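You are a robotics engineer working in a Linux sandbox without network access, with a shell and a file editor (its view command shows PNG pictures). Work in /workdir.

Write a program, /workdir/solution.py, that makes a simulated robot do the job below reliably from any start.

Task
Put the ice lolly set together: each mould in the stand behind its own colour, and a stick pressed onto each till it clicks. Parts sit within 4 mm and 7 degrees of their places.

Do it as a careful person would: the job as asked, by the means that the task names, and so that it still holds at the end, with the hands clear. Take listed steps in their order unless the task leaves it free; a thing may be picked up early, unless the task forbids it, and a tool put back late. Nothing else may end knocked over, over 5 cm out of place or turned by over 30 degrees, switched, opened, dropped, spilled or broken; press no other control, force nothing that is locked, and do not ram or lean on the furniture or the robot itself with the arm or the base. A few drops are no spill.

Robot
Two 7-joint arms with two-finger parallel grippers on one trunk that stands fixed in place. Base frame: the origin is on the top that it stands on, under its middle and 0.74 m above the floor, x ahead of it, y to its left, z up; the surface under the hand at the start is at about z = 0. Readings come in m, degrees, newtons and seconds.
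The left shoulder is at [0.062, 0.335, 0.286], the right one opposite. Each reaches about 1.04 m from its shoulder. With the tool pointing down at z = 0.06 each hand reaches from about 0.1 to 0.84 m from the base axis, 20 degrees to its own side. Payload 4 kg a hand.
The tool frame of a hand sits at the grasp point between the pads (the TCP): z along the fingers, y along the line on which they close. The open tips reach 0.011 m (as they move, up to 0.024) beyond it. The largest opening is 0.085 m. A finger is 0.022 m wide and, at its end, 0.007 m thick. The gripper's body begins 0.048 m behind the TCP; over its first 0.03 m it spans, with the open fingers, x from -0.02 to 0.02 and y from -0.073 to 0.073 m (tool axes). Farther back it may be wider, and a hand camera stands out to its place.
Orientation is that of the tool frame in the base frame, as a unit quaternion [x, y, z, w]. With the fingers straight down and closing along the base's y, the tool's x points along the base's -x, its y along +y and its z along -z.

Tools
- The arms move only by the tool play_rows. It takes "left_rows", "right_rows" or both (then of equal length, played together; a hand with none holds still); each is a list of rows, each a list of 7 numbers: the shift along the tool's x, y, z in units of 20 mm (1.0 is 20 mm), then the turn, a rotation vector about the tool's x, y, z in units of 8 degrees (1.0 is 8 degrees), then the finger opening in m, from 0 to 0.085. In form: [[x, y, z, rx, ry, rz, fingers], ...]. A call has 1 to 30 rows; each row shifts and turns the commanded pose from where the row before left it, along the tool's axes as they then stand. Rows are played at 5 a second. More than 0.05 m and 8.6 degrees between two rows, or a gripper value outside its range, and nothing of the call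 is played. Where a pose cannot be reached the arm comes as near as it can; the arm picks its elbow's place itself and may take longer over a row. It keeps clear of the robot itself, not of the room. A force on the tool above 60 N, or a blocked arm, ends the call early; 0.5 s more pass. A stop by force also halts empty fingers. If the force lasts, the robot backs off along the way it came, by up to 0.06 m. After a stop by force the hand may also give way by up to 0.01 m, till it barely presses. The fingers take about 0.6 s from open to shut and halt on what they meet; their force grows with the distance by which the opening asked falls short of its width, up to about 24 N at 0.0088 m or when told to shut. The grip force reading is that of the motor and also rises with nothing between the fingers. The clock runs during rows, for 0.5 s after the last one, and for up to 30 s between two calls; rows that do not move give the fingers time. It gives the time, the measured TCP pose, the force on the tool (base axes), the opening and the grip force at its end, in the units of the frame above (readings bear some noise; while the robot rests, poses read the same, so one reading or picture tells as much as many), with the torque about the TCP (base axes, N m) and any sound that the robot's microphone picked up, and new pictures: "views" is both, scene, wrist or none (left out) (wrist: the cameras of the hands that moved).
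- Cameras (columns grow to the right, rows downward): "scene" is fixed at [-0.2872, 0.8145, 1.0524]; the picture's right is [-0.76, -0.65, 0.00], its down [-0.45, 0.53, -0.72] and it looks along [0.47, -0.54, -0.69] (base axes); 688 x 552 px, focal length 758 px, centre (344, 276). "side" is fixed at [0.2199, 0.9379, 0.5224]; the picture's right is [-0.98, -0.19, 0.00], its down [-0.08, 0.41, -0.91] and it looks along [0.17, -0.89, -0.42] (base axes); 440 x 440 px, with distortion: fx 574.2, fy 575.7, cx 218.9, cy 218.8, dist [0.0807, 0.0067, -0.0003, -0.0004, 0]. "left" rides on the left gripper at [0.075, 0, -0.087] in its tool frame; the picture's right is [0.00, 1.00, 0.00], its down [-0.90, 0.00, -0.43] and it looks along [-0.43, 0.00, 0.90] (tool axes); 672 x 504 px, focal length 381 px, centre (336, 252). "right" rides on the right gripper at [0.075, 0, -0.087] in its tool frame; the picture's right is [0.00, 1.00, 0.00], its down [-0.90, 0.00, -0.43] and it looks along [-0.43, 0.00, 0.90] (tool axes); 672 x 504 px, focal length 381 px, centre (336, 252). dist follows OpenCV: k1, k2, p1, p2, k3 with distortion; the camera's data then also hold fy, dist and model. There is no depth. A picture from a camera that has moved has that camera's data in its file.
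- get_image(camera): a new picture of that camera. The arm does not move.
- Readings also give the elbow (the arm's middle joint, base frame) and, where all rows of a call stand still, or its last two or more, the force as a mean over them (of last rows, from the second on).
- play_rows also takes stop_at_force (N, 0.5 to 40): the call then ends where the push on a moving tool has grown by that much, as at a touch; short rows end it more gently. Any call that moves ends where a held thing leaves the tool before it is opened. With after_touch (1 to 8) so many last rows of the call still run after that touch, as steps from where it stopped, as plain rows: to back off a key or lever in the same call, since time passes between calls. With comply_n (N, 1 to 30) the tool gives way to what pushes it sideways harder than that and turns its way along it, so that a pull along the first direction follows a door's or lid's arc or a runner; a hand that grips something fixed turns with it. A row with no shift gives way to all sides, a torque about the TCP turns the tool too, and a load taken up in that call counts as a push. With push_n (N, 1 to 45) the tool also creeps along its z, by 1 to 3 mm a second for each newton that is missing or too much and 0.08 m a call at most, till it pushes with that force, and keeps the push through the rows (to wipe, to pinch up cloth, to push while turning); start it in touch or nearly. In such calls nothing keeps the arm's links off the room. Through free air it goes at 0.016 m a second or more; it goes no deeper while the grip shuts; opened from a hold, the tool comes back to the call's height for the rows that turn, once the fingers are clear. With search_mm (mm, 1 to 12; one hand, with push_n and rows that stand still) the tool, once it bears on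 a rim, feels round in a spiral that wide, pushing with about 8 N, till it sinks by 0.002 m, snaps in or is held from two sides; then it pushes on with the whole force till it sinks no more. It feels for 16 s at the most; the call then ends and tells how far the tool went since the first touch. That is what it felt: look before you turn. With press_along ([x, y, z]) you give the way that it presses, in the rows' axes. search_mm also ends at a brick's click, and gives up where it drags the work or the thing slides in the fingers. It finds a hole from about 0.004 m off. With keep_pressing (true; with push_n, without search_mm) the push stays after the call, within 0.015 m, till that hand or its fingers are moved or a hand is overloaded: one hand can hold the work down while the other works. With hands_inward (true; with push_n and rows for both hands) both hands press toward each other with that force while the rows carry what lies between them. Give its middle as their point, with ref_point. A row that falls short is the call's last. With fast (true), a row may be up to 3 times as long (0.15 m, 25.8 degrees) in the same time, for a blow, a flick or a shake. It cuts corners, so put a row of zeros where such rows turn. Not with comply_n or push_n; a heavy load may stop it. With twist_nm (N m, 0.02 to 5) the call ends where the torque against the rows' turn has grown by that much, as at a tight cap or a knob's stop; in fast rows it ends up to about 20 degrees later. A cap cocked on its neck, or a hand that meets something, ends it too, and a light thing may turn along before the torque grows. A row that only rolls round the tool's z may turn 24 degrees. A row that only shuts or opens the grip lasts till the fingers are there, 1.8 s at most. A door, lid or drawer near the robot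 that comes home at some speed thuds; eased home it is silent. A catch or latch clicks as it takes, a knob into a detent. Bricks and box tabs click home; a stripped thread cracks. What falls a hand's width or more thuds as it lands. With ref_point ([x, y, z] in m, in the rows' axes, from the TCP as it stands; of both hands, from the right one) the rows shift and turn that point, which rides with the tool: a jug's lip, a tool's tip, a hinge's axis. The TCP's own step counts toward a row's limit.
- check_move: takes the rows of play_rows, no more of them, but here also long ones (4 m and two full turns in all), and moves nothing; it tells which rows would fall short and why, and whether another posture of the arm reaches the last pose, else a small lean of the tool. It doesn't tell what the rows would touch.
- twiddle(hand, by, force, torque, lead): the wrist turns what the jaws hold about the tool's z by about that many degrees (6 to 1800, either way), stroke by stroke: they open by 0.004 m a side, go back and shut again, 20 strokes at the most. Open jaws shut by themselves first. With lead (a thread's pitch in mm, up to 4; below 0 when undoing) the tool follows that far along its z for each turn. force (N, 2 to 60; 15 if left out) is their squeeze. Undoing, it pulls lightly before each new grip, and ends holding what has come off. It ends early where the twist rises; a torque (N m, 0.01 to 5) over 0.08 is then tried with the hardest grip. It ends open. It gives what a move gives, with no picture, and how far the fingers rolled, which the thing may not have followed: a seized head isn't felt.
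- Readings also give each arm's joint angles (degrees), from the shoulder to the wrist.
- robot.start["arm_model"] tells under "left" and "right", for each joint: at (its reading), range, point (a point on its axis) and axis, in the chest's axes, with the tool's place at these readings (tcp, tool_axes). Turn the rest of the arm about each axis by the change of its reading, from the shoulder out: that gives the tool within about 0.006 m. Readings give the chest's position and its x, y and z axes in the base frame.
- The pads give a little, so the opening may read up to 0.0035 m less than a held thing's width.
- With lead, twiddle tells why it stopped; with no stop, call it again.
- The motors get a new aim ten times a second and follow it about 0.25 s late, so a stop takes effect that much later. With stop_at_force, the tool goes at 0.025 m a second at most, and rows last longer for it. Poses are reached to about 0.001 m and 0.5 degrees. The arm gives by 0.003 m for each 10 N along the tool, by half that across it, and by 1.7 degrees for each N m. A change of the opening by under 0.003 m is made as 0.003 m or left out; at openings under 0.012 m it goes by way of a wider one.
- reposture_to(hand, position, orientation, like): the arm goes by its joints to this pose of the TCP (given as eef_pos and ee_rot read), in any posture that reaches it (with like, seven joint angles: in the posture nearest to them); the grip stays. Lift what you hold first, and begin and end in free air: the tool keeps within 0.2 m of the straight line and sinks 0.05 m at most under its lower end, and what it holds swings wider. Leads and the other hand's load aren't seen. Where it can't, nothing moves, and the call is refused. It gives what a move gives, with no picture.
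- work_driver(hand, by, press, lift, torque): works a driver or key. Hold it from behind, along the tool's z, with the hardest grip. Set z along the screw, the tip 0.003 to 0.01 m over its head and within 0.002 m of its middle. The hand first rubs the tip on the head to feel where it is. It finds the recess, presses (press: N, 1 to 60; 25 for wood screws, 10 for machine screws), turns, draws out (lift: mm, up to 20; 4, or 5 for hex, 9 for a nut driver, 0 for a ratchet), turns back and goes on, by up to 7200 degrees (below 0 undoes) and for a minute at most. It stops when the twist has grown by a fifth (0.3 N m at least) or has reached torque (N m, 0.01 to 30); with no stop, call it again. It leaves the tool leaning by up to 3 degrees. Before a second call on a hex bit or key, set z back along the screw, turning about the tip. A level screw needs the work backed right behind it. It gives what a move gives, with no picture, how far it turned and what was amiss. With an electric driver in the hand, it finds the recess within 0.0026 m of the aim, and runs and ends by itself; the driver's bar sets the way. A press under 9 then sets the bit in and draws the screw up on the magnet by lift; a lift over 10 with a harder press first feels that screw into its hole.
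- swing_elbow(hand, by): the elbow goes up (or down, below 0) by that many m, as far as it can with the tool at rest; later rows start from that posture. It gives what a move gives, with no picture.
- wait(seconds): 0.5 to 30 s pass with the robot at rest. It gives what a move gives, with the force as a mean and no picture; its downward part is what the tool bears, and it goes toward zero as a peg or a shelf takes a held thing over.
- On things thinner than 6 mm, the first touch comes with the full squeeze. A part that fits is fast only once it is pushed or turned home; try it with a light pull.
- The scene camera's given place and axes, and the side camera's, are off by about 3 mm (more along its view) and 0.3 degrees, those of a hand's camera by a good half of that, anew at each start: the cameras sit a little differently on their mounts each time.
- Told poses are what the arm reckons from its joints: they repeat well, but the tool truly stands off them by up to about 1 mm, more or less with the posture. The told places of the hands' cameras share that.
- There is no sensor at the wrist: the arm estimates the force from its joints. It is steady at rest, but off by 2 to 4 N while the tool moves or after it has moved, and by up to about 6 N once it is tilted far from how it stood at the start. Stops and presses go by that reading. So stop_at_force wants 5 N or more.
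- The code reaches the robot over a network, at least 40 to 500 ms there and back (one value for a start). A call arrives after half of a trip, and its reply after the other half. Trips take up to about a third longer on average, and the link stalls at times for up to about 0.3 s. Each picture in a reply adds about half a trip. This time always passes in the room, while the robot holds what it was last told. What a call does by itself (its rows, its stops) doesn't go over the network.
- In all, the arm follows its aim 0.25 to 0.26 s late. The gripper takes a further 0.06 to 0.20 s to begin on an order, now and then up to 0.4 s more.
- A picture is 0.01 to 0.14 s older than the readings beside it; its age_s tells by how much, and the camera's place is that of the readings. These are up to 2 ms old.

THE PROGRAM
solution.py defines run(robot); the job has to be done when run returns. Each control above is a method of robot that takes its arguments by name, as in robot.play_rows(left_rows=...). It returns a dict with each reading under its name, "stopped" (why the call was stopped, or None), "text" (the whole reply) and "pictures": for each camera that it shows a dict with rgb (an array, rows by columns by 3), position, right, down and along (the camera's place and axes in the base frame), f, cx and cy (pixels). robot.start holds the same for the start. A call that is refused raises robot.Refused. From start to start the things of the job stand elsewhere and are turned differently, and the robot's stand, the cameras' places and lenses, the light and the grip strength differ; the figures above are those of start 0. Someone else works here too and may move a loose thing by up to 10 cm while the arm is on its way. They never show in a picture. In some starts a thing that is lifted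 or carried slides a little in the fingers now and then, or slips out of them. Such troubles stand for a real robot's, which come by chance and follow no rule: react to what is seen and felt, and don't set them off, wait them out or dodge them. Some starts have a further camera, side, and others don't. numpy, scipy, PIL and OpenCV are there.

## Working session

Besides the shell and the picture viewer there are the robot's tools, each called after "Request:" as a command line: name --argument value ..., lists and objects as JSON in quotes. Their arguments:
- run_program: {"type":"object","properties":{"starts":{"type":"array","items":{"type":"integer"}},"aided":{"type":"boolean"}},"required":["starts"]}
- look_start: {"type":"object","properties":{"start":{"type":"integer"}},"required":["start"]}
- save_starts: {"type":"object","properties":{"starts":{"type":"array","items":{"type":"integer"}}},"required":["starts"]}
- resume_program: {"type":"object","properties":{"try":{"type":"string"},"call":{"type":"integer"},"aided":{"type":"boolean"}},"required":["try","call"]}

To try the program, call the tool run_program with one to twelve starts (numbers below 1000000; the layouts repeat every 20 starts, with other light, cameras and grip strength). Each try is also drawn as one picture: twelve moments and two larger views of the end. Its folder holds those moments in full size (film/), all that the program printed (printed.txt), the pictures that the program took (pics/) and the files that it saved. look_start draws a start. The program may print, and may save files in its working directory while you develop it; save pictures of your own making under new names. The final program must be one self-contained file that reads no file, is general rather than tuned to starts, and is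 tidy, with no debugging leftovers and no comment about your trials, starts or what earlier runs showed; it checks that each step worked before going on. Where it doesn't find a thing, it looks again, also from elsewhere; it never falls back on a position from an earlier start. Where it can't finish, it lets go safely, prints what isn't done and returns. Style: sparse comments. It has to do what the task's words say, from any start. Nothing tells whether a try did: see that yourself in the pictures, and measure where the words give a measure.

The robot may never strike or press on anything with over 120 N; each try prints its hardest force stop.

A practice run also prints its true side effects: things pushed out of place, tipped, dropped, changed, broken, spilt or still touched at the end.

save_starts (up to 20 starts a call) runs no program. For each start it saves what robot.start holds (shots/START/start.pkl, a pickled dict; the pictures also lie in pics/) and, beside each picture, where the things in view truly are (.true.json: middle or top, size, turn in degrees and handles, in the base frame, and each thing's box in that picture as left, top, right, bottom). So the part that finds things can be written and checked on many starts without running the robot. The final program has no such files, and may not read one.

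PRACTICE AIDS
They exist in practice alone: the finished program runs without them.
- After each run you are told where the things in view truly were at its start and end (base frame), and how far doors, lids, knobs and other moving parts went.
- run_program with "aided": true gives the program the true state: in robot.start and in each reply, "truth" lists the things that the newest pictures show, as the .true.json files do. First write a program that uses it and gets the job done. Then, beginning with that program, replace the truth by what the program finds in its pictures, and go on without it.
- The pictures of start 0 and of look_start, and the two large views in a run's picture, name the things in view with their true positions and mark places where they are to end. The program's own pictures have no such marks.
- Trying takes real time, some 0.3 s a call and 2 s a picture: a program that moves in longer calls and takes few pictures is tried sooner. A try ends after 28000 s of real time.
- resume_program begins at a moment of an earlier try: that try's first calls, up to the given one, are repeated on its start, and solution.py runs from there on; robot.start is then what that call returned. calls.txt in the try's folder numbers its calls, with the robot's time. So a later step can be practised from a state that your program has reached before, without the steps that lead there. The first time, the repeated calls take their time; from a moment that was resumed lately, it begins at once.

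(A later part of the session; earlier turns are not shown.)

```bash
cd /workdir && cat src/a_geom.py src/b_vision.py
```

```text
"""Puts an ice lolly set together: moulds into the stand by colour, then a stick pressed onto each."""
import copy
import itertools
from collections import Counter
from contextlib import suppress
from functools import lru_cache

import cv2
import numpy as np
from scipy.spatial import ConvexHull
from scipy.spatial.transform import Rotation

UP = np.array([0.0, 0.0, 1.0])
DOWN = np.diag([-1.0, 1.0, -1.0])
COLOURS = ('red', 'yellow', 'green', 'purple')


# ---------------------------------------------------------------- geometry

def turn(axis, degrees):
    return Rotation.from_euler(axis, degrees, degrees=True).as_matrix()


def spin(vector):
    return Rotation.from_rotvec(vector).as_matrix()


def rotvec(matrix):
    return Rotation.from_matrix(matrix).as_rotvec()


def wrap(degrees, period=360.0):
    return (degrees + period / 2) % period - period / 2


def norm(v):
    return np.linalg.norm(v, axis=-1)


def unit(v):
    return v / np.maximum(norm(v), 1e-12)[..., None]


def ramp(value, low, high):
    return np.clip((value - low) / (high - low), 0, 1)


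def grid(*axes):
    return np.stack(np.meshgrid(*axes, indexing='ij'), -1).reshape(-1, len(axes))


class Pose:
    def __init__(self, pos=(0, 0, 0), rot=np.eye(3)):
        self.pos, self.rot = np.array(pos, float), np.array(rot, float)

    def __matmul__(self, other):
        return Pose(self.rot @ other.pos + self.pos, self.rot @ other.rot)

    def __call__(self, points):
        return np.asarray(points) @ self.rot.T + self.pos

    def local(self, points):
        return (np.asarray(points) - self.pos) @ self.rot

    def inv(self):
        return Pose(-self.pos @ self.rot, self.rot.T)

    def shifted(self, by):
        return Pose(self.pos + by, self.rot)

    def raised(self, by):
        return self.shifted(by * UP)

    @property
    def yaw(self):
        return np.degrees(np.arctan2(self.rot[1, 0] - self.rot[0, 1], self.rot[0, 0] + self.rot[1, 1]))

    @property
    def tilt(self):
        return np.degrees(np.arccos(np.clip(self.rot[2, 2], -1, 1)))


FLIPS = (Pose(), Pose(rot=turn('z', 180)))


def same_pose(first, second, metres, degrees):
    cosine = np.trace(first.rot.T @ second.rot) / 2 - 0.5
    return norm(first.pos - second.pos) < metres and cosine > np.cos(np.radians(degrees))


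def alike(first, second, metres, degrees):
    """All things here look the same after half a turn."""
    return any(same_pose(first, second @ flip, metres, degrees) for flip in FLIPS)


def outline(dx, dy, z, radius=0.0, x=0.0, y=0.0):
    """Corners of a level, rounded rectangle."""
    arc = np.radians([0, 30, 60, 90] if radius else [0])
    return [(x + sx * (dx / 2 - radius + radius * np.cos(a)), y + sy * (dy / 2 - radius + radius * np.sin(a)), z)
            for sx, sy in ((1, 1), (-1, 1), (-1, -1), (1, -1)) for a in (arc if sx * sy > 0 else arc[::-1])]


class Solid:
    """Convex hull of some corners."""

    def __init__(self, corners):
        corners = np.array(corners, float)
        self.hull = ConvexHull(corners)
        self.corners = corners[self.hull.vertices]
        planes = np.unique(self.hull.equations.round(6), axis=0)
        self.normals, self.offsets = planes[:, :3], planes[:, 3]
        self.centre = (corners.min(0) + corners.max(0)) / 2
        self.radius = norm(corners - self.centre).max()
        self.wire = np.vstack([np.linspace(a, b, 8) for a, b, _, _ in self.edges()])

    def distance(self, points):
        return (points @ self.normals.T + self.offsets).max(-1)

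    def hides(self, eye, points, margin):
        """Whether the lines of sight pass through the solid, grown by the margin."""
        rays = points - eye
        hidden = np.zeros(len(points), bool)
        near = norm(np.cross(unit(rays), self.centre - eye)) < self.radius + 2 * abs(margin)
        if near.any():
            outside = self.normals @ eye + self.offsets - margin
            slope = rays[near] @ self.normals.T
            reach = -outside / np.where(np.abs(slope) < 1e-12, 1e-12, slope)
            enter = np.where(slope <= -1e-12, reach, 0).max(1)
            hidden[near] = enter < np.where(slope > -1e-12, reach, 1).min(1).clip(max=1)
        return hidden

    def edges(self):
        hull = self.hull
        for i, corners in enumerate(hull.simplices):
            for k, j in enumerate(hull.neighbors[i]):
                first, second = hull.equations[i, :3], hull.equations[j, :3]
                if j > i and first @ second < 0.9999:
                    yield *hull.points[np.delete(corners, k)], first, second

    def skin(self, step):
        points = []
        for a, b, c in self.hull.points[self.hull.simplices]:
            n = int(max(norm(b - a), norm(c - a), norm(c - b)) / step * 1.5) + 1
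            w = grid(np.arange(n + 1), np.arange(n + 1))
            points.append(a + w[w.sum(1) <= n] / n @ np.array([b - a, c - a]))
        points = np.vstack([self.corners, *points])
        kept = np.unique(np.floor(points / step), axis=0, return_index=True)[1]
        return points[np.union1d(kept, np.arange(len(self.corners)))]

    def core(self, step):
        return self.centre + (self.skin(step) - self.centre) * np.maximum(1 - 0.003 / np.ptp(self.corners, axis=0), 0.5)


def block(dx, dy, z0, z1, radius=0.0, x=0.0, y=0.0):
    return Solid(outline(dx, dy, z0, radius, x, y) + outline(dx, dy, z1, radius, x, y))


class Shape:
    """Solids, with sample points on their edges, on level outlines drawn on them and inside them."""

    def __init__(self, solids, drawn=(), step=0.003, covered=()):
        self.solids = [*solids, *covered]
        self.corners = np.vstack([s.corners for s in self.solids])
        self.radius = norm(self.corners).max()
        edges = [(*edge, False) for solid in solids for edge in solid.edges()]
        for loop in map(np.array, drawn):
            edges += [(a, b, UP, UP, True) for a, b in zip(loop, np.roll(loop, -1, 0))]
        rows = []
        for a, b, first, second, is_drawn in edges:
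            n = max(1, round(norm(b - a) / step))
            sharp = is_drawn or first @ second < 0.6
            rows += [(*(a + (b - a) * (i + 0.5) / n), *(b - a) / n, *first, *second, sharp) for i in range(n)]
        rows = np.array(rows)
        self.points, self.spans, self.first, self.second = np.split(rows[:, :12], 4, axis=1)
        self.sharp = rows[:, 12] > 0
        self.skin = np.vstack([s.skin(2 * step) for s in self.solids])
        self.core = np.vstack([s.core(2 * step) for s in solids])

    def distance(self, points):
        return np.min([s.distance(points) for s in self.solids], axis=0)


# Parts have their origin in their middle, z up, x across their narrow side; furniture has it on its foot.
RIM = 0.044
MOULD = Shape([Solid(outline(0.028, 0.043, RIM, 0.006) + outline(0.0216, 0.0366, -0.041, 0.006)
                     + outline(0.019, 0.034, -0.044, 0.005))], [outline(0.024, 0.039, RIM, 0.004)])
CAP = 0.013
STICK = Shape([
    Solid(outline(0.0346, 0.0496, CAP, 0.007) + outline(0.0346, 0.044, 0.003) + outline(0.029, 0.0496, 0.003)),
    Solid(outline(0.012, 0.018, CAP) + outline(0.012, 0.024, 0.04) + outline(0.012, 0.016, 0.049)),
    Solid(outline(0.004, 0.016, CAP - 0.003) + outline(0.004, 0.016, -0.041) + outline(0.004, 0.006, -0.049))])
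SOCKETS = (np.arange(4) - 1.5) * 0.0544
PLATE, SOCKET_TOP, TAB_Y = 0.005, 0.046, -0.0345
STAND = Shape([block(0.23, 0.09, 0, PLATE)] + [block(0.0345, 0.0495, PLATE, SOCKET_TOP, x=x) for x in SOCKETS],
              step=0.005)
TUBES = (np.arange(4) - 1.5) * 0.0467
REST = Shape([block(0.12, 0.19, 0, PLATE)], step=0.005, covered=[block(0.027, 0.015, PLATE, 0.063, y=y) for y in TUBES])
BOARD_TOP = 0.008
BOARD = Shape([block(0.3, 0.8, 0, BOARD_TOP, 0.02)], step=0.02)
TABLE = Shape([block(0.68, 1.18, -0.02, 0, x=0.04)], step=1)
LEAFLET_HALF, LEAFLET_SLOPE = 0.21, 0.52
POST = Shape([block(0.11, 0.11, 0, 0.5, 0.05)], step=0.03)
BALL = Shape([block(0.024, 0.024, -0.012, 0.012, 0.01)])
HOUSING = Shape([block(0.042, 0.036, -0.128, -0.08, x=0.087), block(0.042, 0.036, -0.125, -0.075, x=-0.06),
                 block(0.055, 0.095, -0.185, -0.145, x=0.06), block(0.094, 0.094, -0.35, -0.09, 0.046)], step=0.008)


def tip_reach(opening):
    return np.sqrt(0.0575 ** 2 - (opening / 2 - 0.0057) ** 2) - 0.0339


def pad_solids(opening, inner, outer):
    tip = tip_reach(opening)
    face = [(x, z) for x, z, _ in outline(0.022, 0.0368, 0, 0.0042, y=tip - 0.0184) if z > tip - 0.01]
    face += [(-0.011, tip - 0.0368), (0.011, tip - 0.0368)]
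    return [Solid([(x, side * (opening / 2 + y), z) for x, z in face for y in (inner, outer)]) for side in (-1, 1)]


@lru_cache(maxsize=None)
def gripper_shape(millimetres):
    opening = millimetres / 1000
    half, tip = opening / 2, tip_reach(opening)

    def both(depth, section):
        return [Solid([(x, side * y, z) for x in (-depth, depth) for y, z in section]) for side in (-1, 1)]

    def finger(*section):
        return [(half + dy, tip + dz) for dy, dz in section]

    backs = finger((0.007, -0.004), (0.0105, -0.006), (0.0145, -0.018), (0.015, -0.04), (0.002, -0.04))
    inner_links = finger((0.0015, -0.042), (0.007, -0.037), (0.014, -0.041)) + [(0.021, -0.08), (0.005, -0.08)]
    outer_links = (finger((0.01, -0.042), (0.029, -0.046), (0.032, -0.053))
                   + [(0.069 + 0.1 * half, -0.058 - 0.7 * half), (0.06, -0.09), (0.01, -0.09)])
    return Shape(pad_solids(opening, 0, 0.007) + both(0.0075, backs) + both(0.0185, inner_links)
                 + both(0.0135, outer_links) + [block(0.075, 0.075, -0.09, -0.063, 0.03)], step=0.004)


class Thing:
    def __init__(self, shape, pose, colour):
        self.shape, self.pose, self.colour = shape, pose, colour

    def at(self, pose):
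        return Thing(self.shape, pose, self.colour)

    def distance(self, points):
        return self.shape.distance(self.pose.local(points))

    def hides(self, eye, points, margin):
        eye, points = self.pose.local(eye), self.pose.local(points)
        return np.any([s.hides(eye, points, margin) for s in self.shape.solids], axis=0)

    @property
    def top(self):
        return self.pose(self.shape.corners)[:, 2].max()

    @property
    def foot(self):
        return self.pose(self.shape.corners)[:, 2].min()


def gap(movers, things, enough=0.03):
    """Least distance from the movers to the things, up to what is enough."""
    points, least = np.vstack([mover.pose(mover.shape.skin) for mover in movers]), enough
    for thing in things:
        corners = thing.pose(thing.shape.corners)
        near = points[((points > corners.min(0) - enough) & (points < corners.max(0) + enough)).all(1)]
        if len(near):
            least = min(least, thing.distance(near).min())
    return least

# ---------------------------------------------------------------- seeing

HUES = {'red': (-4, 14, 8, 0.42), 'yellow': (54, 12, 6, 0.62),
        'green': (122, 28, 12, 0.33), 'purple': (268, 28, 12, 0.3)}
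AREA = (0.26, 0.55)


def colour_maps(rgb):
    """For each colour, how well each pixel matches it, from 0 to 1."""
    hue, sat, val = cv2.split(cv2.cvtColor(cv2.GaussianBlur(rgb, (0, 0), 0.6) / 255, cv2.COLOR_RGB2HSV))

    def band(centre, half, soft, least):
        return ramp(-np.abs(wrap(hue - centre)), -half - soft, -half) * ramp(sat, least - 0.08, least + 0.08)

    lit, bright = ramp(val, 0.03, 0.09), ramp(val, 0.1, 0.2)
    hollow = np.maximum(1 - bright, band(35, 15, 8, 0.82))
    glaring = {'yellow': band(65, 8, 3, 0.32) * ramp(val, 0.8, 0.9)}
    maps = {'white': ramp(-sat, -0.3, -0.18) * ramp(val, 0.16, 0.3), 'black': ramp(-sat * val, -0.2, -0.1),
            'teal': band(184, 16, 10, 0.24) * bright, 'pale wood': band(40, 18, 8, 0.13)}
    for colour, (*hues, least) in HUES.items():
        maps[colour] = np.maximum(band(*hues, least) * lit, glaring.get(colour, 0))
        maps['pale ' + colour] = band(*hues, 0.2) * lit
        beside = cv2.dilate(cv2.blur(maps[colour], (3, 3)), np.ones((31, 31), np.uint8))
        maps['whole ' + colour] = np.maximum(maps[colour], 0.7 * hollow * beside)
    wood = band(40, 18, 8, 0.22) * (1 - hollow) * (1 - maps['yellow'])
    maps['grey'] = maps['white'] * ramp(-val, -0.95, -0.88)
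    maps['light'], maps['ground'] = np.minimum(wood + maps['white'], 1), np.maximum(wood, maps['teal'])
    return maps


class View:
    """One picture with its camera, and the things that ride in front of it."""

    def __init__(self, picture, camera, riders):
        self.rgb = picture['rgb'].astype(np.float32)
        self.camera, self.riders = camera, riders
        self.f, self.middle = picture['f'], np.array([picture['cx'], picture['cy']]) - 0.5
        self.size = np.array(self.rgb.shape[1::-1])
        smooth = cv2.GaussianBlur(self.rgb, (0, 0), 0.7)
        self.slopes = [cv2.Scharr(smooth, cv2.CV_32F, dx, 1 - dx, scale=1 / 32) for dx in (1, 0)]
        self.maps = colour_maps(self.rgb)
        self.glare = cv2.erode(np.uint8(smooth.min(2) > 240), np.ones((3, 3), np.uint8))

    def without_loads(self):
        view = copy.copy(self)
        view.riders = [thing for thing in self.riders if thing.colour == 'black']
        return view

    def project(self, points):
        p = self.camera.local(points)
        return self.middle + self.f * p[..., :2] / np.maximum(p[..., 2:], 1e-3)

    def covers(self, pixels, border=2):
        return ((pixels > border) & (pixels < self.size - 1 - border)).all(-1)

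    def pick(self, image, pixels):
        u, v = np.moveaxis(np.clip(np.rint(pixels), 0, self.size - 1).astype(int), -1, 0)
        return image[v, u]

    def sees(self, points, others, margin=0.0005):
        clear = self.covers(self.project(points))
        for thing in [*self.riders, *others]:
            if thing.shape not in (TABLE, BOARD):
                clear[clear] = ~thing.hides(self.camera.pos, points[clear], margin)
        return clear

    def mask(self, things, grow=0):
        mask = np.zeros(self.rgb.shape[:2], np.uint8)
        for thing in things:
            for solid in thing.shape.solids:
                wire = thing.pose(solid.wire)
                wire = wire[self.camera.local(wire)[:, 2] > 0.01]
                if len(wire):
                    cv2.fillConvexPoly(mask, cv2.convexHull(np.rint(self.project(wire)).astype(np.int32)), 1)
        return cv2.dilate(mask, np.ones((2 * grow + 1,) * 2, np.uint8)) > 0

    def sample(self, image, thing, others):
        core = thing.pose(thing.shape.core)
        return self.pick(image, self.project(core[self.sees(core, others)]))

    def lacks(self, thing, others):
        seen = self.sample(self.whole(thing.colour), thing, others)
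        return len(seen) > 100 and seen.mean() < 0.15

    def tint(self, white, others):
        """The colour cast, as a white thing shows it."""
        seen = self.sample(self.rgb, white, others) + 1
        seen = seen[self.sample(self.maps['white'], white, others) > 0.3]
        if len(seen) < 100:
            return np.ones(3)
        bright = seen[seen.sum(1) >= np.median(seen.sum(1))]
        return np.median(bright / bright.mean(1, keepdims=True), axis=0)

    def whole(self, colour):
        return self.maps.get('whole ' + colour, self.maps[colour])

    def clues(self, colour, others):
        """For each pixel, how much it speaks for or against a further thing of this colour."""
        match, ground = self.whole(colour), self.maps['ground']
        if colour == 'white':
            match = match * (1 - self.maps['pale wood'] * self.mask([t for t in others if t.shape is REST], 3))
        surface, kin = (BOARD, 'white') if colour == 'light' else (TABLE, colour)
        explained = self.mask([t for t in others if t.colour in (kin, 'print')], 3)
        explained |= ~self.mask([t for t in others if t.shape is surface])
        covered = self.mask([t for t in others if t.colour not in ('ground', 'teal', 'print')], 1)
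        against = (1 - match) * np.where(covered, 0.3 * ground, 0.4 + 1.2 * ground)
        clues = cv2.GaussianBlur(np.float32(match * np.where(explained, 0.15, 1) - against), (0, 0), 1.5)
        clues[self.mask(self.riders, 2)] = clues[[0, -1]] = clues[:, [0, -1]] = 0
        return clues

    def edges(self, thing, others, spread):
        """For each visible edge point: how it moves with the pose, and the picture's edges near it."""
        shape, pose = thing.shape, thing.pose
        sight = pose.local(self.camera.pos) - shape.points
        first, second = (sight * shape.first).sum(1) > 0, (sight * shape.second).sum(1) > 0
        i = np.flatnonzero((first != second) | (first & second & shape.sharp))
        i = i[self.sees(pose(shape.points[i]), others)]
        i = i[~thing.hides(self.camera.pos, pose(shape.points[i]), -0.0003)]
        if not len(i):
            return None
        points, contour = pose(shape.points[i]), (first != second)[i]
        pixels = self.project(points)
        tangent = self.project(pose(shape.points[i] + shape.spans[i])) - pixels
        weight = np.minimum(norm(tangent), 8) * np.where(contour, 1, 0.7)
        tangent = unit(tangent)
        normal = tangent[:, ::-1] * [1, -1]
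        outward = self.project(pose(shape.points[i] + 0.001 * (shape.first[i] + shape.second[i]))) - pixels
        normal *= np.where((normal * outward).sum(1) < 0, -1, 1)[:, None]
        p = self.camera.local(points)
        move = self.f / p[:, 2:] * np.c_[normal, -(normal * p[:, :2]).sum(1) / p[:, 2]] @ self.camera.rot.T
        gain = np.c_[move, np.cross(points - pose.pos, move)] @ spread

        reach = int(np.clip(np.percentile(norm(gain), 90) + 4, 4, 60))
        steps = np.arange(-reach, reach + 1)
        line = pixels[:, None] + steps[:, None] * normal[:, None]
        slope = np.zeros((2, *line.shape[:2], 3), np.float32)
        for side in (-1.2, 0, 1.2):
            at = (line + side * tangent[:, None]).astype(np.float32)
            slope += [cv2.remap(s, at, None, cv2.INTER_LINEAR) / 3 for s in self.slopes]
        across, along = (norm(slope[0] * d[:, None, :1] + slope[1] * d[:, None, 1:]) for d in (normal, tangent))
        before, here, after = across[:, :-2], across[:, 1:-1], across[:, 2:]
        place = steps[1:-1] + 0.5 * (after - before) / np.maximum(2 * here - before - after, 1e-6)
        clean = np.maximum(here - 1.5 * along[:, 1:-1] - 1, 0)
        strength = clean / (clean + 7) * ((here >= before) & (here > after))
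        inner, outer = (self.pick(self.maps[thing.colour], line[:, 1:-1] + d * normal[:, None]) for d in (-2.5, 2.5))
        if thing.colour in COLOURS:
            inner = np.maximum(inner, 0.6 * self.pick(self.maps['white'], line[:, 1:-1] - 1.5 * normal[:, None]))
        as_contour = 0.25 + inner * (0.75 - 0.2 * outer)
        as_crease = 0.2 + 0.8 * np.minimum(inner, outer) if shape is STICK else 0.6 + 0.4 * np.maximum(inner, outer)
        strength *= np.where(contour[:, None], as_contour, as_crease)
        best = np.argsort(-strength * np.exp(-0.5 * (steps[1:-1] / reach) ** 2), axis=1)[:, :6]
        place, strength = (np.take_along_axis(values, best, 1) for values in (place, strength))
        return gain, weight, place, strength, weight * (1 - 0.6 * self.pick(self.glare, pixels))


def freedom(shift, degrees, axes=np.eye(3)):
    """Directions in which a pose is unsure, each scaled by how far."""
    scale = np.r_[np.broadcast_to(shift, 3), np.radians(np.broadcast_to(degrees, 3))]
    return (np.kron(np.eye(2), axes) * scale)[:, scale > 0]


def level(shift, degrees):
    return freedom((shift, shift, 0), (0, 0, degrees))


def align(gain, weight, place, strength, starts):
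    """The change of pose that puts most model edges on picture edges, annealed from many starts."""
    size = gain.shape[1]
    guesses = np.random.default_rng(0).uniform(-1, 1, (starts, size))
    guesses[0] = 0
    outer = (gain[:, :, None] * gain[:, None]).reshape(len(gain), -1)
    widest = max(1.0, np.percentile(norm(gain), 75) / starts ** (1 / size) / 1.2)
    for width in np.r_[np.geomspace(widest, 0.8, 7), 0.8, 0.8]:
        pull = strength * np.exp(-0.5 * ((place - (guesses @ gain.T)[..., None]) / width) ** 2)
        target, pull = place[np.arange(len(gain)), pull.argmax(2)], pull.max(2) * weight
        keep = np.argsort(2 * (guesses ** 2).sum(1) - pull.sum(1))[:max(1, int(len(guesses) * 0.55))]
        lhs = (pull[keep] @ outer).reshape(-1, size, size) + 4 * width ** 2 * np.eye(size)
        guesses = np.linalg.solve(lhs, ((pull * target)[keep] @ gain)[..., None])[..., 0]
    return guesses[0]


def gather(thing, views, others, spread):
    found = [edges for view in views if (edges := view.edges(thing, others, spread))]
    return [np.concatenate(column) for column in zip(*found)]


def fit(thing, views, others, spread, starts=100):
    for scale, count in ((1, starts), (0.3, starts // 5 + 1), (0.15, 1)):
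        edges = gather(thing, views, others, spread * scale)
        if not edges:
            break
        change = spread * scale @ align(*edges[:4], count)
        thing = thing.at(Pose(thing.pose.pos + change[:3], spin(change[3:]) @ thing.pose.rot))
    return thing


def support(thing, views, others):
    """Share of the thing's visible edges that the pictures bear out; edges lost in glare count less."""
    edges = gather(thing, views, others, level(1e-4, 0))
    if not edges:
        return 0.0
    _, weight, place, strength, expected = edges
    return weight @ (strength * np.exp(-0.5 * (place / 1.1) ** 2)).max(1) / (expected.sum() + 30)


def fill(thing, views, others):
    """Share of the thing's visible surface that has its colour."""
    seen = np.concatenate([view.sample(view.whole(thing.colour), thing, others) for view in views])
    return seen.sum() / (len(seen) + 5)


def trust(thing, views, others):
    core, solid = thing.pose(thing.shape.core), [t for t in others if t.shape not in (MOULD, STICK, STAND, REST)]
    if any(np.mean(other.distance(core) < -0.003) > 0.25 for other in solid):
        return 0.0
    return support(thing, views, others) * ramp(fill(thing, views, others), 0.15, 0.5)


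def scan(shape, clues, rots, centre, reach, step, count=1):
    """For each rotation, the poses near the centre that cover the most clues; best first."""
    core = np.random.default_rng(0).permutation(shape.core)[:150]
    cells = np.rint(np.einsum('rij,pj->rpi', rots, core) / step).astype(int)
    steps = np.ceil(np.broadcast_to(reach, 3) / step).astype(int)
    low, high = cells.min((0, 1)) - steps, cells.max((0, 1)) + steps + 1
    points = centre + step * grid(*map(np.arange, low, high))
    field = np.where(points[:, 2] < -step, -5, sum(view.pick(image, view.project(points)) for view, image in clues))
    strides = np.cumprod([1, *(high - low)[:0:-1]])[::-1]
    moves = grid(*(np.arange(-n, n + 1) for n in steps))
    found = []
    for rot, cell in zip(rots, cells):
        scores = field[((cell - low) @ strides)[:, None] + moves @ strides].mean(0)
        for left in range(count)[::-1]:
            best = moves[scores.argmax()]
            found.append((scores.max(), Pose(centre + step * best, rot)))
            if left:
                scores[step * norm(moves - best) < 0.055] = 0
    return [pose for score, pose in sorted(found, key=lambda entry: -entry[0]) if score > 0]


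def distinct(poses, count):
    kept = []
    for pose in poses:
        if len(kept) < count and not any(alike(pose, other, 0.015, 25) for other in kept):
            kept.append(pose)
    return kept


def best_fit(shape, colour, poses, views, others, spread):
    fits = [fit(Thing(shape, pose, colour), views, others, spread) for pose in poses]
    return max([(trust(thing, views, others), thing) for thing in fits], key=lambda entry: entry[0], default=(0, None))


def find_upright(shape, colour, centre, reach, views, others):
    clues = [(view, view.clues(colour, others)) for view in views]
    rots = [turn('z', yaw) for yaw in range(0, 180, 6 if shape.radius > 0.1 else 15)]
    poses = scan(shape, clues, rots, centre, np.r_[reach, 0], 0.005)
    return best_fit(shape, colour, distinct(poses, 4), views, others, level(shape.radius / 6, 12))


ANY_WAY_UP = [turn('ZYZ', (heading, tilt, roll)) for tilt in range(0, 181, 18) for roll in range(0, 180, 30)
              for heading in np.linspace(0, 360, max(1, round(20 * np.sin(np.radians(tilt)))), endpoint=False)]
LOOK_ALIKES = [Pose(rot=turn('XZ', (flip, roll))) for flip in (0, 180) for roll in (0, 90)]


def find_fallen(shape, colour, guesses, middle, nooks, views, others):
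    """Tries the guessed poses, then the likeliest spots, then the nooks where a part blends in."""
    best = best_fit(shape, colour, guesses, views, others, freedom(0.003, 7))
    clues = [(view, view.clues(colour, others)) for view in views]
    likely = scan(BALL, clues, [np.eye(3)], middle + 0.07 * UP, (*AREA, 0.06), 0.008, count=3)
    for spot in ([best[1].pose] if best[0] > 0.2 else []) + likely + nooks:
        poses = distinct(scan(shape, clues, ANY_WAY_UP, spot.pos, 0.028, 0.004), 14)
        for _ in range(2):
            found = best_fit(shape, colour, poses, views, others, freedom(0.006, 14))
            best = max(best, found, key=lambda entry: entry[0])
            poses = [found[1].pose @ other for other in LOOK_ALIKES] if found[1] else []
        if best[0] > 0.4:
            break
    return best


def shown(views, colour, points):
    """How well any picture shows this colour at the points."""
    return np.max([view.pick(view.maps[colour], pixels) * view.covers(pixels)
                   for view in views for pixels in [view.project(points)]], axis=0)


def find_board(views):
    xs, ys = np.arange(0, 0.7, 0.004), np.arange(-0.7, 0.8, 0.004)
    points = grid(xs, ys, [BOARD_TOP])
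    mask = np.uint8(shown(views, 'teal', points) > 0.5).reshape(len(xs), -1)
    labels = cv2.connectedComponents(cv2.morphologyEx(mask, cv2.MORPH_OPEN, np.ones((2, 2), np.uint8)))[1].ravel()
    sizes = np.bincount(labels, labels > 0)
    if sizes.max() < 8000:
        return None
    middle, _, angle = cv2.minAreaRect(np.float32(points[labels == sizes.argmax(), :2]))
    board = Thing(BOARD, Pose((*middle, 0), turn('z', wrap(angle, 90))), 'teal')
    return fit(board, views, [], level(0.015, 2))


def find_leaflet(views, board):
    """The wedge that the leaflet fills; unseen, it is taken to stand all along the board's far edge."""
    ys, foot, half = np.arange(-0.5, 0.5, 0.005), board.pose((0.15, 0, 0)), 0.6
    panel = np.array([[(LEAFLET_SLOPE * z, y, z) for z in np.linspace(0.003, 0.05, 12)] for y in ys])
    window, scores = np.abs(ys) < LEAFLET_HALF, 0
    for dx in (0.012, 0.024, 0.036):
        white, grey, ground = (shown(views, c, foot + panel + (dx, 0, 0)).sum(1) for c in ('white', 'grey', 'ground'))
        paper = (white + grey - 2 * ground) / (white + ground + 1)
        scores = np.maximum(scores, np.convolve(paper, window / window.sum(), 'same'))
    if scores.max() > 0.4:
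        foot, half = foot + (0, ys[scores.argmax()], 0), LEAFLET_HALF + 0.025
        foot[0] += next((dx for dx in np.arange(0.05, 0, -0.002)
                         if shown(views, 'ground', foot + grid([dx], ys[window], [0])).mean() > 0.75), 0) - 0.003
    wedge = [(x, y, z) for y in (-half, half) for x, z in ((0, 0), (0.27 * LEAFLET_SLOPE, 0.27), (0.21, 0))]
    return Thing(Shape([Solid(wedge)], step=0.03), Pose(foot), 'print')


def read_tabs(stand, views, others):
    """The stand turned so that its tabs are in front, and their colours in order; None if in doubt."""
    readings, tab = [], grid(np.linspace(-0.008, 0.008, 7), TAB_Y + np.linspace(-0.004, 0.004, 5), [PLATE + 0.001])
    for flip in FLIPS:
        pose, votes = stand.pose @ flip, np.zeros((4, 4))
        for k, x in enumerate(SOCKETS):
            points = pose(tab + [x, 0, 0])
            for view in views:
                pixels = view.project(points[view.sees(points, [stand, *others], 0.0003)])
                votes[k] += [view.pick(view.maps['pale ' + colour], pixels).sum() / len(points) for colour in COLOURS]
        readings += [(np.sqrt(votes[range(4), order]).sum(), flip, order) for order in itertools.permutations(range(4))]
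    (best, flip, order), (second, _, _) = sorted(readings, key=lambda entry: -entry[0])[:2]
    if best < 2.5 or best - second < 0.8:
        return None
    return stand.at(stand.pose @ flip), [COLOURS[i] for i in order]
```

```bash
cd /workdir && cat src/c_hand.py
```

```text
# ---------------------------------------------------------------- moving

class Trouble(Exception):
    """A step did not go as planned."""


OPEN = 0.085
UPPER_ARM, FOREARM, WRIST_TO_TCP = 0.42, 0.314, 0.3095
MOUNT = Pose((0.0751, 0, -0.0878), turn('ZX', (90, -25.44)))
PADS = Shape(pad_solids(0.0853, 0, 0.0015) + pad_solids(0.0853, 0.0015, 0.0067), step=0.0015)


def pointing_down(position, yaw):
    return Pose(position, turn('z', yaw) @ DOWN)


def lean(tool):
    return 180 - tool.tilt


def backed(tool, by):
    return tool.shifted(-by * tool.rot[:, 2])


def glide(start, end, step, rounds=0):
    """Poses on the straight line to the end, turning about the vertical by the short way plus whole rounds."""
    yaws = [Pose(rot=pose.rot @ DOWN).yaw for pose in (start, end)]
    first, last = (rotvec(DOWN @ turn('z', -yaw) @ pose.rot) for yaw, pose in zip(yaws, (start, end)))
    twist = wrap(yaws[1] - yaws[0]) + 360 * rounds
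    count = int(max(norm(end.pos - start.pos) / step, (abs(twist) + np.degrees(norm(last - first))) / 8.4)) + 1
    return [Pose(start.pos + t * (end.pos - start.pos),
                 turn('z', yaws[0] + t * twist) @ DOWN @ spin(first + t * (last - first)))
            for t in np.arange(1, count + 1) / count]


def gripper(tool, opening):
    return [Thing(gripper_shape(round(opening * 1000)), tool, 'black'), Thing(HOUSING, tool, 'black')]


class Hand:
    def __init__(self, robot, side, reading):
        self.robot, self.side, self.reading = robot, side, reading
        self.outward = 1 if side == 'left' else -1
        self.shoulder = np.add(reading['chest position'], [*reading['arm_model'][side]['point'][0][:2], 0])
        self.home = pointing_down((0.34, 0.46 * self.outward, 0.35), 180)
        self.aside = pointing_down((0.24, 0.62 * self.outward, 0.37), 180 + 45 * self.outward)
        self.midway = pointing_down((0.36, 0.16 * self.outward, 0.25), 180)
        self.opening, self.heard = OPEN, ''
        self.mount, self.view, self.tint = None, None, np.ones(3)
        self.load, self.load_width = None, 0.0

    @property
    def tool(self):
        rotation = Rotation.from_quat(self.reading[self.side + '_ee_rot'])
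        return Pose(self.reading[self.side + '_eef_pos'], rotation.as_matrix())

    @property
    def width(self):
        return self.reading[self.side + '_width']

    @property
    def angles(self):
        return self.reading[self.side + '_joint angles']

    @property
    def wound(self):
        return abs(self.angles[2]) > 40

    def above(self, tool):
        return self.tool.pos[2] - tool.pos[2]

    def carried(self, tool):
        return [self.load.at(tool @ self.load.pose)] if self.load else []

    def body(self, tool):
        return gripper(tool, self.width if self.load else self.opening) + self.carried(tool)

    def joints(self, tool):
        """Distance from shoulder to wrist, and the three wrist angles with the elbow up."""
        x, y, z = tool.rot.T
        line = tool.pos - WRIST_TO_TCP * z - self.shoulder
        reach, hinge = norm(line), unit(np.cross(UP, line))
        dip = np.arccos(np.clip((reach ** 2 + FOREARM ** 2 - UPPER_ARM ** 2) / (2 * reach * FOREARM), -1, 1))
        forearm = (np.cos(dip) * line + np.sin(dip) * np.cross(hinge, line)) / reach
        axis = np.cross(forearm, z)
        twist = np.arctan2(np.cross(hinge, axis) @ forearm, hinge @ axis)
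        roll = np.arctan2(-self.outward * axis @ x, -axis @ y)
        return reach, *np.degrees([twist, np.arccos(np.clip(forearm @ z, -1, 1)), roll])

    def strain(self, tool, slack=0):
        """How awkward a pose is for the arm; infinite beyond its limits."""
        reach, twist, bend, roll = self.joints(tool)
        if not (0.27 - slack / 2000 < reach < 0.69 + slack / 500 and 20 - slack / 2 < bend < 110 + slack / 3
                and abs(twist) < 110 + 2 * slack and abs(roll) < 150 + 2 * slack):
            return np.inf
        return (roll / 150) ** 4 + (twist / 110) ** 2 + ramp(-bend, -28, -20) / 2 + ramp(reach, 0.58, 0.69) / 2

    def can_follow(self, path):
        rolls = np.unwrap([self.joints(tool)[3] for tool in (self.tool, *path)], period=360)
        rolls += 360 * round((self.angles[6] - rolls[0]) / 360)
        return (np.abs(rolls).max() < max(165, abs(rolls[0]) + 10)
                and all(self.strain(tool, 15) < np.inf for tool in path[::2]))

    def rows(self, path):
        steps = (before.inv() @ after for before, after in zip([self.tool, *path], path))
        return [[*map(float, np.r_[step.pos / 0.02, np.degrees(rotvec(step.rot)) / 8]), self.opening] for step in steps]

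    def follow(self, path, **options):
        """Moves along the path; tells whether it was stopped."""
        rows = self.rows(path)
        for i in range(0, len(rows), 30):
            reply = self.robot.play_rows(**{self.side + '_rows': rows[i:i + 30]}, views='none', **options)
            self.reading.update(reply)
            self.heard += str(reply.get('heard', ''))
            if self.load and (self.width < 0.6 * self.load_width or 'left the tool' in str(reply['stopped'])):
                self.load, self.opening = None, 0.03
                raise Trouble('a part slipped out of the fingers')
            if reply['stopped']:
                return True
        return False

    def go(self, path):
        goal = path[-1]
        for _ in range(2):
            if self.follow([*path, goal]) or not same_pose(self.tool, goal, 0.03, 8):
                break
            if same_pose(self.tool, goal, 0.005, 3):
                return
            path = glide(self.tool, goal, 0.02)
        raise Trouble(f'the {self.side} hand did not get where it was sent')

    def shift(self, tool, step=0.02):
        self.go(glide(self.tool, tool, step))

    def feel(self, tool, force=7):
        """Creeps toward the pose; tells whether it touched something."""
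        return self.follow(glide(self.tool, tool, 0.004), stop_at_force=force)

    def press(self, force, **options):
        self.follow([self.tool] * 5, push_n=force, press_along=[*map(float, -self.tool.rot[2])], **options)

    def set_fingers(self, opening):
        self.opening = float(min(opening, OPEN))
        self.follow([self.tool])

    def release(self):
        self.load = None
        self.set_fingers(self.width + 0.016)

    def unwind(self, tool):
        """Goes to the pose by its joints, into the plain posture with the elbow up."""
        self.reading.update(self.robot.reposture_to(
            hand=self.side, position=tool.pos.tolist(), like=[-25, 0, 0, 100, 0, 80, 25],
            orientation=Rotation.from_matrix(tool.rot).as_quat().tolist()))

    def picture(self):
        picture = self.robot.get_image(camera=self.side)['pictures'][self.side]
        if self.mount is None:
            pads = fit(Thing(PADS, Pose(), 'black'), [View(picture, MOUNT, [])], [], freedom(0.005, 0))
            self.mount = MOUNT.shifted(-pads.pose.pos)
        return {**picture, 'rgb': np.minimum(picture['rgb'] / self.tint, 255)}

    def balance(self, white, others):
        if self.view:
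            self.view, self.tint = None, np.clip(self.tint * self.view.tint(white, others), 0.88, 1.12)


class Grasp:
    """A tool pose in a part's frame."""

    def __init__(self, heading, width, z, angle, overshoot, flip, cost):
        rot = turn('ZY', (heading, angle)) @ DOWN @ flip.rot
        self.pose = Pose(z * UP + (overshoot - tip_reach(width)) * rot[:, 2], rot)
        self.width, self.cost, self.from_top = width, cost, abs(angle) <= 30


def list_grasps(*kinds):
    return [Grasp(heading, width, z, sign * angle, overshoot, flip, cost + 0.3 * depth)
            for heading, width, z, angles, overshoots, cost in kinds for flip in FLIPS for angle in angles
            for sign in ((1, -1) if angle else (1,)) for depth, overshoot in enumerate(overshoots)]


# Closing direction, width there, height on the part, angles from its top, how far the tips pass its axis, cost.
TOP, SIDE = (0, 10, 20, 30), (60, 75, 90, 105, 120, 135)
GRASPS = {
    MOULD: list_grasps((90, 0.028, 0.03, TOP, (0.017, 0.008), 0), (0, 0.043, 0.03, TOP, (0.017, 0.008), 0.4),
                       *((heading, width + 0.075 * z, z, SIDE, (0.014, 0.009, 0.004), cost)
                         for heading, width in ((90, 0.0255), (0, 0.0405))
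                         for z, cost in ((-0.02, 2), (-0.033, 2.3), (-0.008, 2.3), (0.015, 5), (0.035, 5.3)))),
    STICK: list_grasps((90, 0.012, 0.033, TOP, (0.0172, 0.0135), 0),
                       (0, 0.0496, 0.003, SIDE, (0.013, 0.007), 2), (90, 0.0346, 0.003, SIDE, (0.017, 0.009), 2),
                       (0, 0.016, -0.024, SIDE, (0.01, 0.005), 2.7), (90, 0.004, -0.024, SIDE, (0.012, 0.005), 3),
                       (90, 0.012, 0.035, SIDE, (0.01, 0.004), 5), (0, 0.024, 0.038, SIDE, (0.008, 0.003), 5.5))}


def takeovers(load, width):
    """The grasps from the top that are left for a second hand on a held part, with their costs."""
    costs = {}
    for grasp in GRASPS[load.shape]:
        if grasp.from_top and lean(tool := load.pose @ grasp.pose) < 165:
            room = min(gap(gripper(backed(tool, by), grasp.width + 0.022), gripper(Pose(), width)) for by in (0, 0.03))
            if room > 0.004:
                costs[grasp] = grasp.cost + 1.5 * ramp(-room, -0.015, -0.004) + ramp(grasp.pose.rot[2, 2], -1, -0.85)
    return costs
```

```bash
cd /workdir && sed -n 1,290p src/d_job.py
```

```text
# ---------------------------------------------------------------- the job

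TRUSTED, CERTAIN = 0.24, 0.3
MOULD_SEAT, STICK_SEAT, TUBE_SEAT = PLATE + RIM, 0.035, 0.055
BLADE_IN, SET_HEIGHT = 0.052, 0.145
OVERVIEW = ((0.38, 0.29, 180), (0.38, -0.25, 180), (0.36, 0.07, 180), (0.36, -0.04, 180))
WIDE_VIEW = ((0.3, 0.45, 270), (0.3, -0.4, 90), (0.44, 0.2, 60), (0.44, -0.2, 300),
             (0.27, 0.12, 200), (0.27, -0.12, 160), (0.42, 0.5, 180), (0.42, -0.48, 180))
MEETINGS = grid((-30, 0, 30), (-20, 0, 20), (-15, 0, 15), (-0.08, 0.02, 0.12), (0.2, 0.26))
STROKES = np.r_[grid([0], [0], range(0, 360, 15)), grid([20], range(0, 360, 90), range(0, 360, 30))]


class Job:
    def __init__(self, robot):
        self.robot, reading = robot, dict(robot.start)
        self.hands = [Hand(robot, side, reading) for side in ('left', 'right')]
        self.posts = [Thing(POST, Pose((x, y, 0)), 'white')
                      for x, y, _ in (reading['chest position'], *(hand.shoulder for hand in self.hands))]
        self.table = self.board = self.leaflet = self.stand = self.rest = self.order = None
        self.parts, self.pressed, self.failures = [], Counter(), Counter()

    def other(self, hand):
        return self.hands[hand is self.hands[0]]

    def things(self, *but):
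        known = (self.table, self.board, self.leaflet, self.stand, self.rest, *self.posts, *self.parts)
        return [thing for thing in known if thing and thing not in but]

    def socket(self, colour):
        return self.sockets()[self.order.index(colour)]

    def sockets(self):
        return [self.stand.pose @ Pose((x, 0, MOULD_SEAT)) for x in SOCKETS] if self.stand else []

    def tubes(self):
        return [self.rest.pose @ Pose((0, y, TUBE_SEAT), turn('z', 90)) for y in TUBES] if self.rest else []

    def seated(self, colour):
        return next((part for part in self.parts if self.order and part.colour == colour
                     and alike(part.pose, self.socket(colour), 0.004, 7)), None)

    def capped(self, colour):
        """The stick that sits on this mould, if it has clicked or has twice been pressed home."""
        mould = self.pressed[colour] >= 2 and self.seated(colour)
        return next((part for part in self.parts if mould and part.shape is STICK
                     and alike(part.pose, mould.pose.raised(STICK_SEAT), 0.007, 7)), None)

    def host(self, part):
        """The mould that this stick's blade is in; lifting the stick out might lift that mould too."""
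        moulds = filter(None, map(self.seated, COLOURS)) if part.shape is STICK else ()
        return next((mould for mould in moulds if mould.distance(part.pose((0, 0, -0.043))) < 0), None)

    def undone(self):
        return ([f'the {colour} mould is not in the stand' for colour in COLOURS if not self.seated(colour)]
                + [f'no stick is pressed onto the {colour} mould' for colour in COLOURS if not self.capped(colour)])

    # ---- getting about

    def is_clear(self, hand, tools, margin):
        other = self.other(hand)
        things = self.things(*self.posts) + other.body(other.tool)
        return all(gap(body, things) > margin and gap(body, self.posts) > 0.001 for body in map(hand.body, tools))

    def route(self, hand, goal):
        """Up, across above whatever is in the way, and down."""
        start = hand.tool
        low, high = sorted((start.pos[2], goal.pos[2]))
        for z in np.r_[high:0.45:0.015, high - 0.04:low:-0.04]:
            first, last = (end.raised(max(z - end.pos[2], 0)) for end in (start, goal))
            for rounds in (0, 1, -1):
                across, down = glide(first, last, 0.035, rounds), glide(last, goal, 0.025)
                if (len(across) <= 45 and hand.can_follow(across + down) and self.is_clear(hand, down, 0.003)
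                        and self.is_clear(hand, [first, *glide(first, last, 0.02, rounds)], 0.012)):
                    return [*glide(start, first, 0.025), first, *across, last, *down]
        raise Trouble(f'the {hand.side} hand has no clear way')

    def travel(self, hand, goal):
        other = self.other(hand)
        if hand.wound and not hand.load:
            self.park(hand)
        if norm((other.home.pos - goal.pos)[:2]) < 0.3:
            self.park(other, other.aside)
        elif abs(other.tool.pos[1] - goal.pos[1]) < 0.28:
            self.park(other)
        try:
            path = self.route(hand, goal)
        except Trouble:
            hand.go(self.route(hand, hand.midway))
            path = self.route(hand, goal)
        hand.go(path)

    def park(self, hand, place=None):
        place = place or hand.home
        if not same_pose(hand.tool, place, 0.01, 5):
            try:
                hand.go(self.route(hand, place))
            except Trouble:
                hand.follow(glide(hand.tool, hand.tool.raised(0.38 - hand.tool.pos[2]), 0.025))
        if hand.tool.pos[2] > 0.3 and (hand.wound or not same_pose(hand.tool, place, 0.01, 5)):
            hand.unwind(place)

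    # ---- looking

    def look(self, hand):
        other = self.other(hand)
        riders = gripper(hand.tool, hand.width)[:1] + hand.carried(hand.tool) + other.body(other.tool)
        picture = hand.picture()
        hand.view = View(picture, hand.tool @ hand.mount, riders)
        return hand.view

    def look_from(self, tools):
        views = []
        for tool in tools:
            hand = min(self.hands, key=lambda h: h.strain(tool) + norm(tool.pos - h.shoulder) * 5 + 3 * bool(h.load))
            if hand.strain(tool) < np.inf:
                hand.opening = hand.opening if hand.load else OPEN
                with suppress(Trouble):
                    self.travel(hand, tool)
                    views.append(self.look(hand))
        return views

    def look_around(self, spot):
        dx, dy, _ = min((spot - hand.shoulder for hand in self.hands), key=norm)
        tools = []
        for yaw in np.degrees(np.arctan2(dy, dx)) + np.array([60, 180, 300]):
            tool = pointing_down((*spot[:2], 0.21), yaw) @ Pose((0.045, 0, 0))
            tools.append(next((t for t in map(tool.raised, (0, 0.04, 0.08, 0.12))
                               if gap(gripper(t, OPEN), self.things()) > 0.02
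                               and min(h.strain(t) for h in self.hands) < np.inf), None))
        return self.look_from(filter(None, tools))

    def confirm(self, thing, views, spread):
        """The thing as the pictures show it near its supposed place, or None."""
        score, seen = best_fit(thing.shape, thing.colour, [thing.pose], views, self.things(thing), spread)
        return seen if score > TRUSTED else None

    def refresh(self, thing, view, spread):
        seen = self.confirm(thing, [view], spread)
        if not seen:
            raise Trouble('a thing is not where it was')
        riders = [p for p in self.parts if thing is self.stand and (self.host(p) or p in map(self.seated, COLOURS))]
        change = seen.pose @ thing.pose.inv()
        for moved in (thing, *riders):
            moved.pose = change @ moved.pose

    def check_stand(self, view):
        """Moved by one socket, the stand would still fit the picture; a wider search and its moulds tell."""
        rival = self.find_furniture(self.stand, STAND, 'white', [view])
        gone = sum(view.lacks(mould, self.things(mould)) for mould in map(self.seated, COLOURS) if mould)
        if gone > 1 or (rival and not alike(rival.pose, self.stand.pose, 0.005, 4)):
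            raise Trouble('the stand is not where it was')

    def measure_load(self, hand, view):
        """Finds where the part now sits between the fingers; it is taken as turned only if that is plain to see."""
        tool, held, views = hand.tool, hand.carried(hand.tool)[0], [view.without_loads()]
        starts = [held.pose.shifted(dx * tool.rot[:, 0]) for dx in (0, -0.012, 0.012)]
        spreads = [freedom((0.008, 0.001, 0.008), degrees, tool.rot) for degrees in (0, (4, 15, 4))]
        slid, turned = (best_fit(held.shape, held.colour, starts, views, [], spread) for spread in spreads)
        score, seen = turned if turned[0] > slid[0] + 0.14 else slid
        if score < TRUSTED:
            raise Trouble('the held part is not seen in the fingers')
        hand.load = seen.at(tool.inv() @ seen.pose)

    def find_furniture(self, known, shape, colour, views):
        others = [thing for thing in self.things(known) if thing not in self.parts]
        _, found = find_upright(shape, colour, self.board.pose.raised(BOARD_TOP).pos, (0.14, 0.39), views, others)
        poses = [thing.pose for thing in (known, found) if thing]
        score, seen = best_fit(shape, colour, poses, views, self.things(known), level(0.003, 2))
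        return seen if score > TRUSTED else None

    def find_stand(self, views):
        """Keeps the colours as they were read, as long as the stand stays put."""
        known, self.stand = self.stand, self.find_furniture(self.stand, STAND, 'white', views)
        for flip in FLIPS if known and self.stand else ():
            if same_pose(self.stand.pose @ flip, known.pose, 0.02, 15):
                self.stand.pose = self.stand.pose @ flip
                return
        self.order = None

    def find_seated(self, views, before):
        """Adds the sticks in the rest, and the moulds and sticks in the stand."""
        for pose in self.tubes() + [socket.raised(STICK_SEAT) for socket in self.sockets()]:
            score, stick = best_fit(STICK, 'white', [pose], views, self.things(), freedom(0.0025, (0, 0, 3)))
            if score > CERTAIN:
                self.parts.append(stick)
        covered = [stick.pose.raised(-STICK_SEAT) for stick in self.parts]
        for socket in self.sockets():
            shares = {c: fill(Thing(MOULD, socket, c), views, self.things()) for c in COLOURS}
            mould = Thing(MOULD, socket, max(shares, key=shares.get))
            hints = covered + [part.pose for part in before if part.colour == mould.colour]
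            expected = any(alike(pose, socket, 0.007, 10) for pose in hints)
            if shares[mould.colour] > (0.08 if expected else 0.25) and mould.colour in self.missing():
                mould = mould if expected else self.confirm(mould, views, level(0.002, 2))
                self.parts += [mould] if mould else []

    def missing(self):
        wanted = Counter([*COLOURS, *['white'] * 4])
        wanted.subtract(part.colour for part in self.parts + [hand.load for hand in self.hands if hand.load])
        return list(wanted.elements())

    def recognise(self, views):
        """Works out where everything is; returns the places that are worth a closer look."""
        self.board = self.board or views and find_board(views)
        if not (self.board and views):
            return []
        self.table = Thing(TABLE, self.board.pose, 'ground')
        self.leaflet = self.leaflet or find_leaflet(views, self.board)
        self.find_stand(views)
        self.rest = self.find_furniture(self.rest, REST, 'light', views)
        middle, before, self.parts, spots = self.board.pose.pos, self.parts, [], []
        self.find_seated(views, before)
        for colour in self.missing():
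            if colour in COLOURS:
                score, part = find_upright(MOULD, colour, middle + (BOARD_TOP + RIM) * UP, AREA, views, self.things())
                self.parts += [part] if score > CERTAIN else []
        for colour in self.missing():
            guesses = [old.pose for old in before if old.colour == colour
                       and all(norm(old.pose.pos - new.pose.pos) > 0.015 for new in self.parts)]
            nooks = [socket.raised(RIM) for socket in self.sockets() if colour == 'white']
            shape = MOULD if colour in COLOURS else STICK
            score, part = find_fallen(shape, colour, guesses, middle, nooks, views, self.things())
            spots += [part.pose.pos] if part else []
            if score > TRUSTED:
                self.parts.append(part)
            elif colour == 'white':
                break
        tabs = self.stand and read_tabs(self.stand, views, self.things(self.stand))
        self.stand, self.order = tabs or (self.stand, self.order)
        return spots + ([self.stand.pose.pos] if self.stand and not self.order else [])

    def survey(self):
        views = self.look_from(pointing_down((x, y, 0.34), yaw) for x, y, yaw in OVERVIEW)
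        visited, wide = [], [pointing_down((x, y, 0.36), yaw) for x, y, yaw in WIDE_VIEW]
        for _ in range(5):
            spots = [spot for spot in self.recognise(views) if all(norm(spot - old) > 0.05 for old in visited)]
            if spots:
                visited.append(spots[0])
                views += self.look_around(spots[0])
            elif wide and (not self.order or (self.missing() and not any(hand.load for hand in self.hands))):
                views, wide = views + self.look_from(wide), []
            else:
                break
        if not self.order:
            raise Trouble('the stand and its colours were not found')
        for hand in self.hands:
            hand.balance(self.stand, self.things(self.stand))

    # ---- planning

    def base_for(self, part):
        """The thing that this part goes into."""
        if part.shape is MOULD:
            return self.stand

        def rank(mould):
            mouth = self.socket(mould.colour).raised(RIM + 0.004).pos
            blocked = any(p.distance(mouth[None])[0] < 0.008 for p in self.parts if p not in (part, mould))
            return blocked, norm((mouth - part.pose.pos)[:2]) > 0.02

        free = [mould for mould in map(self.seated, self.order) if mould and not self.capped(mould.colour)]
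        return self.host(part) or min(free, key=rank, default=None)

    def seat(self, part, base):
        return self.socket(part.colour) if base is self.stand else base.pose.raised(STICK_SEAT)

    def placing(self, hand, part, grasp, width):
        """The easier of the two tool poses that seat a part held like this, with its cost."""
        base, best = self.base_for(part), (np.inf, None)
        others = self.things(part, base)
        for flip in FLIPS if base else ():
            tool = self.seat(part, base) @ flip @ grasp
            cost = max(hand.strain(tool), hand.strain(tool.raised(0.1)))
            if cost < best[0] and lean(tool) < 42 and gap(gripper(tool, width + 0.016), others) > 0.002:
                best = cost, tool
        return best

    def seat_is_free(self, part):
        base = self.base_for(part)
        loose = [p for p in self.parts if p not in (part, base)]
        return base and all(gap([part.at(self.seat(part, base).raised(z))], loose) > 0.001 for z in (0.01, 0.05))

    def room(self, part, grasp, opening):
        """Clearance of the fingers on their way to this grasp and as they shut."""
        tool, others = part.pose @ grasp.pose, self.things(part)
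        if gap(gripper(tool, grasp.width + 0.008), [part]) < 0.0015:
            return 0.0
        return min(gap(gripper(tool, grasp.width), others),
                   *(gap(gripper(backed(tool, by), opening), others) for by in (0, 0.025, 0.055)))
```

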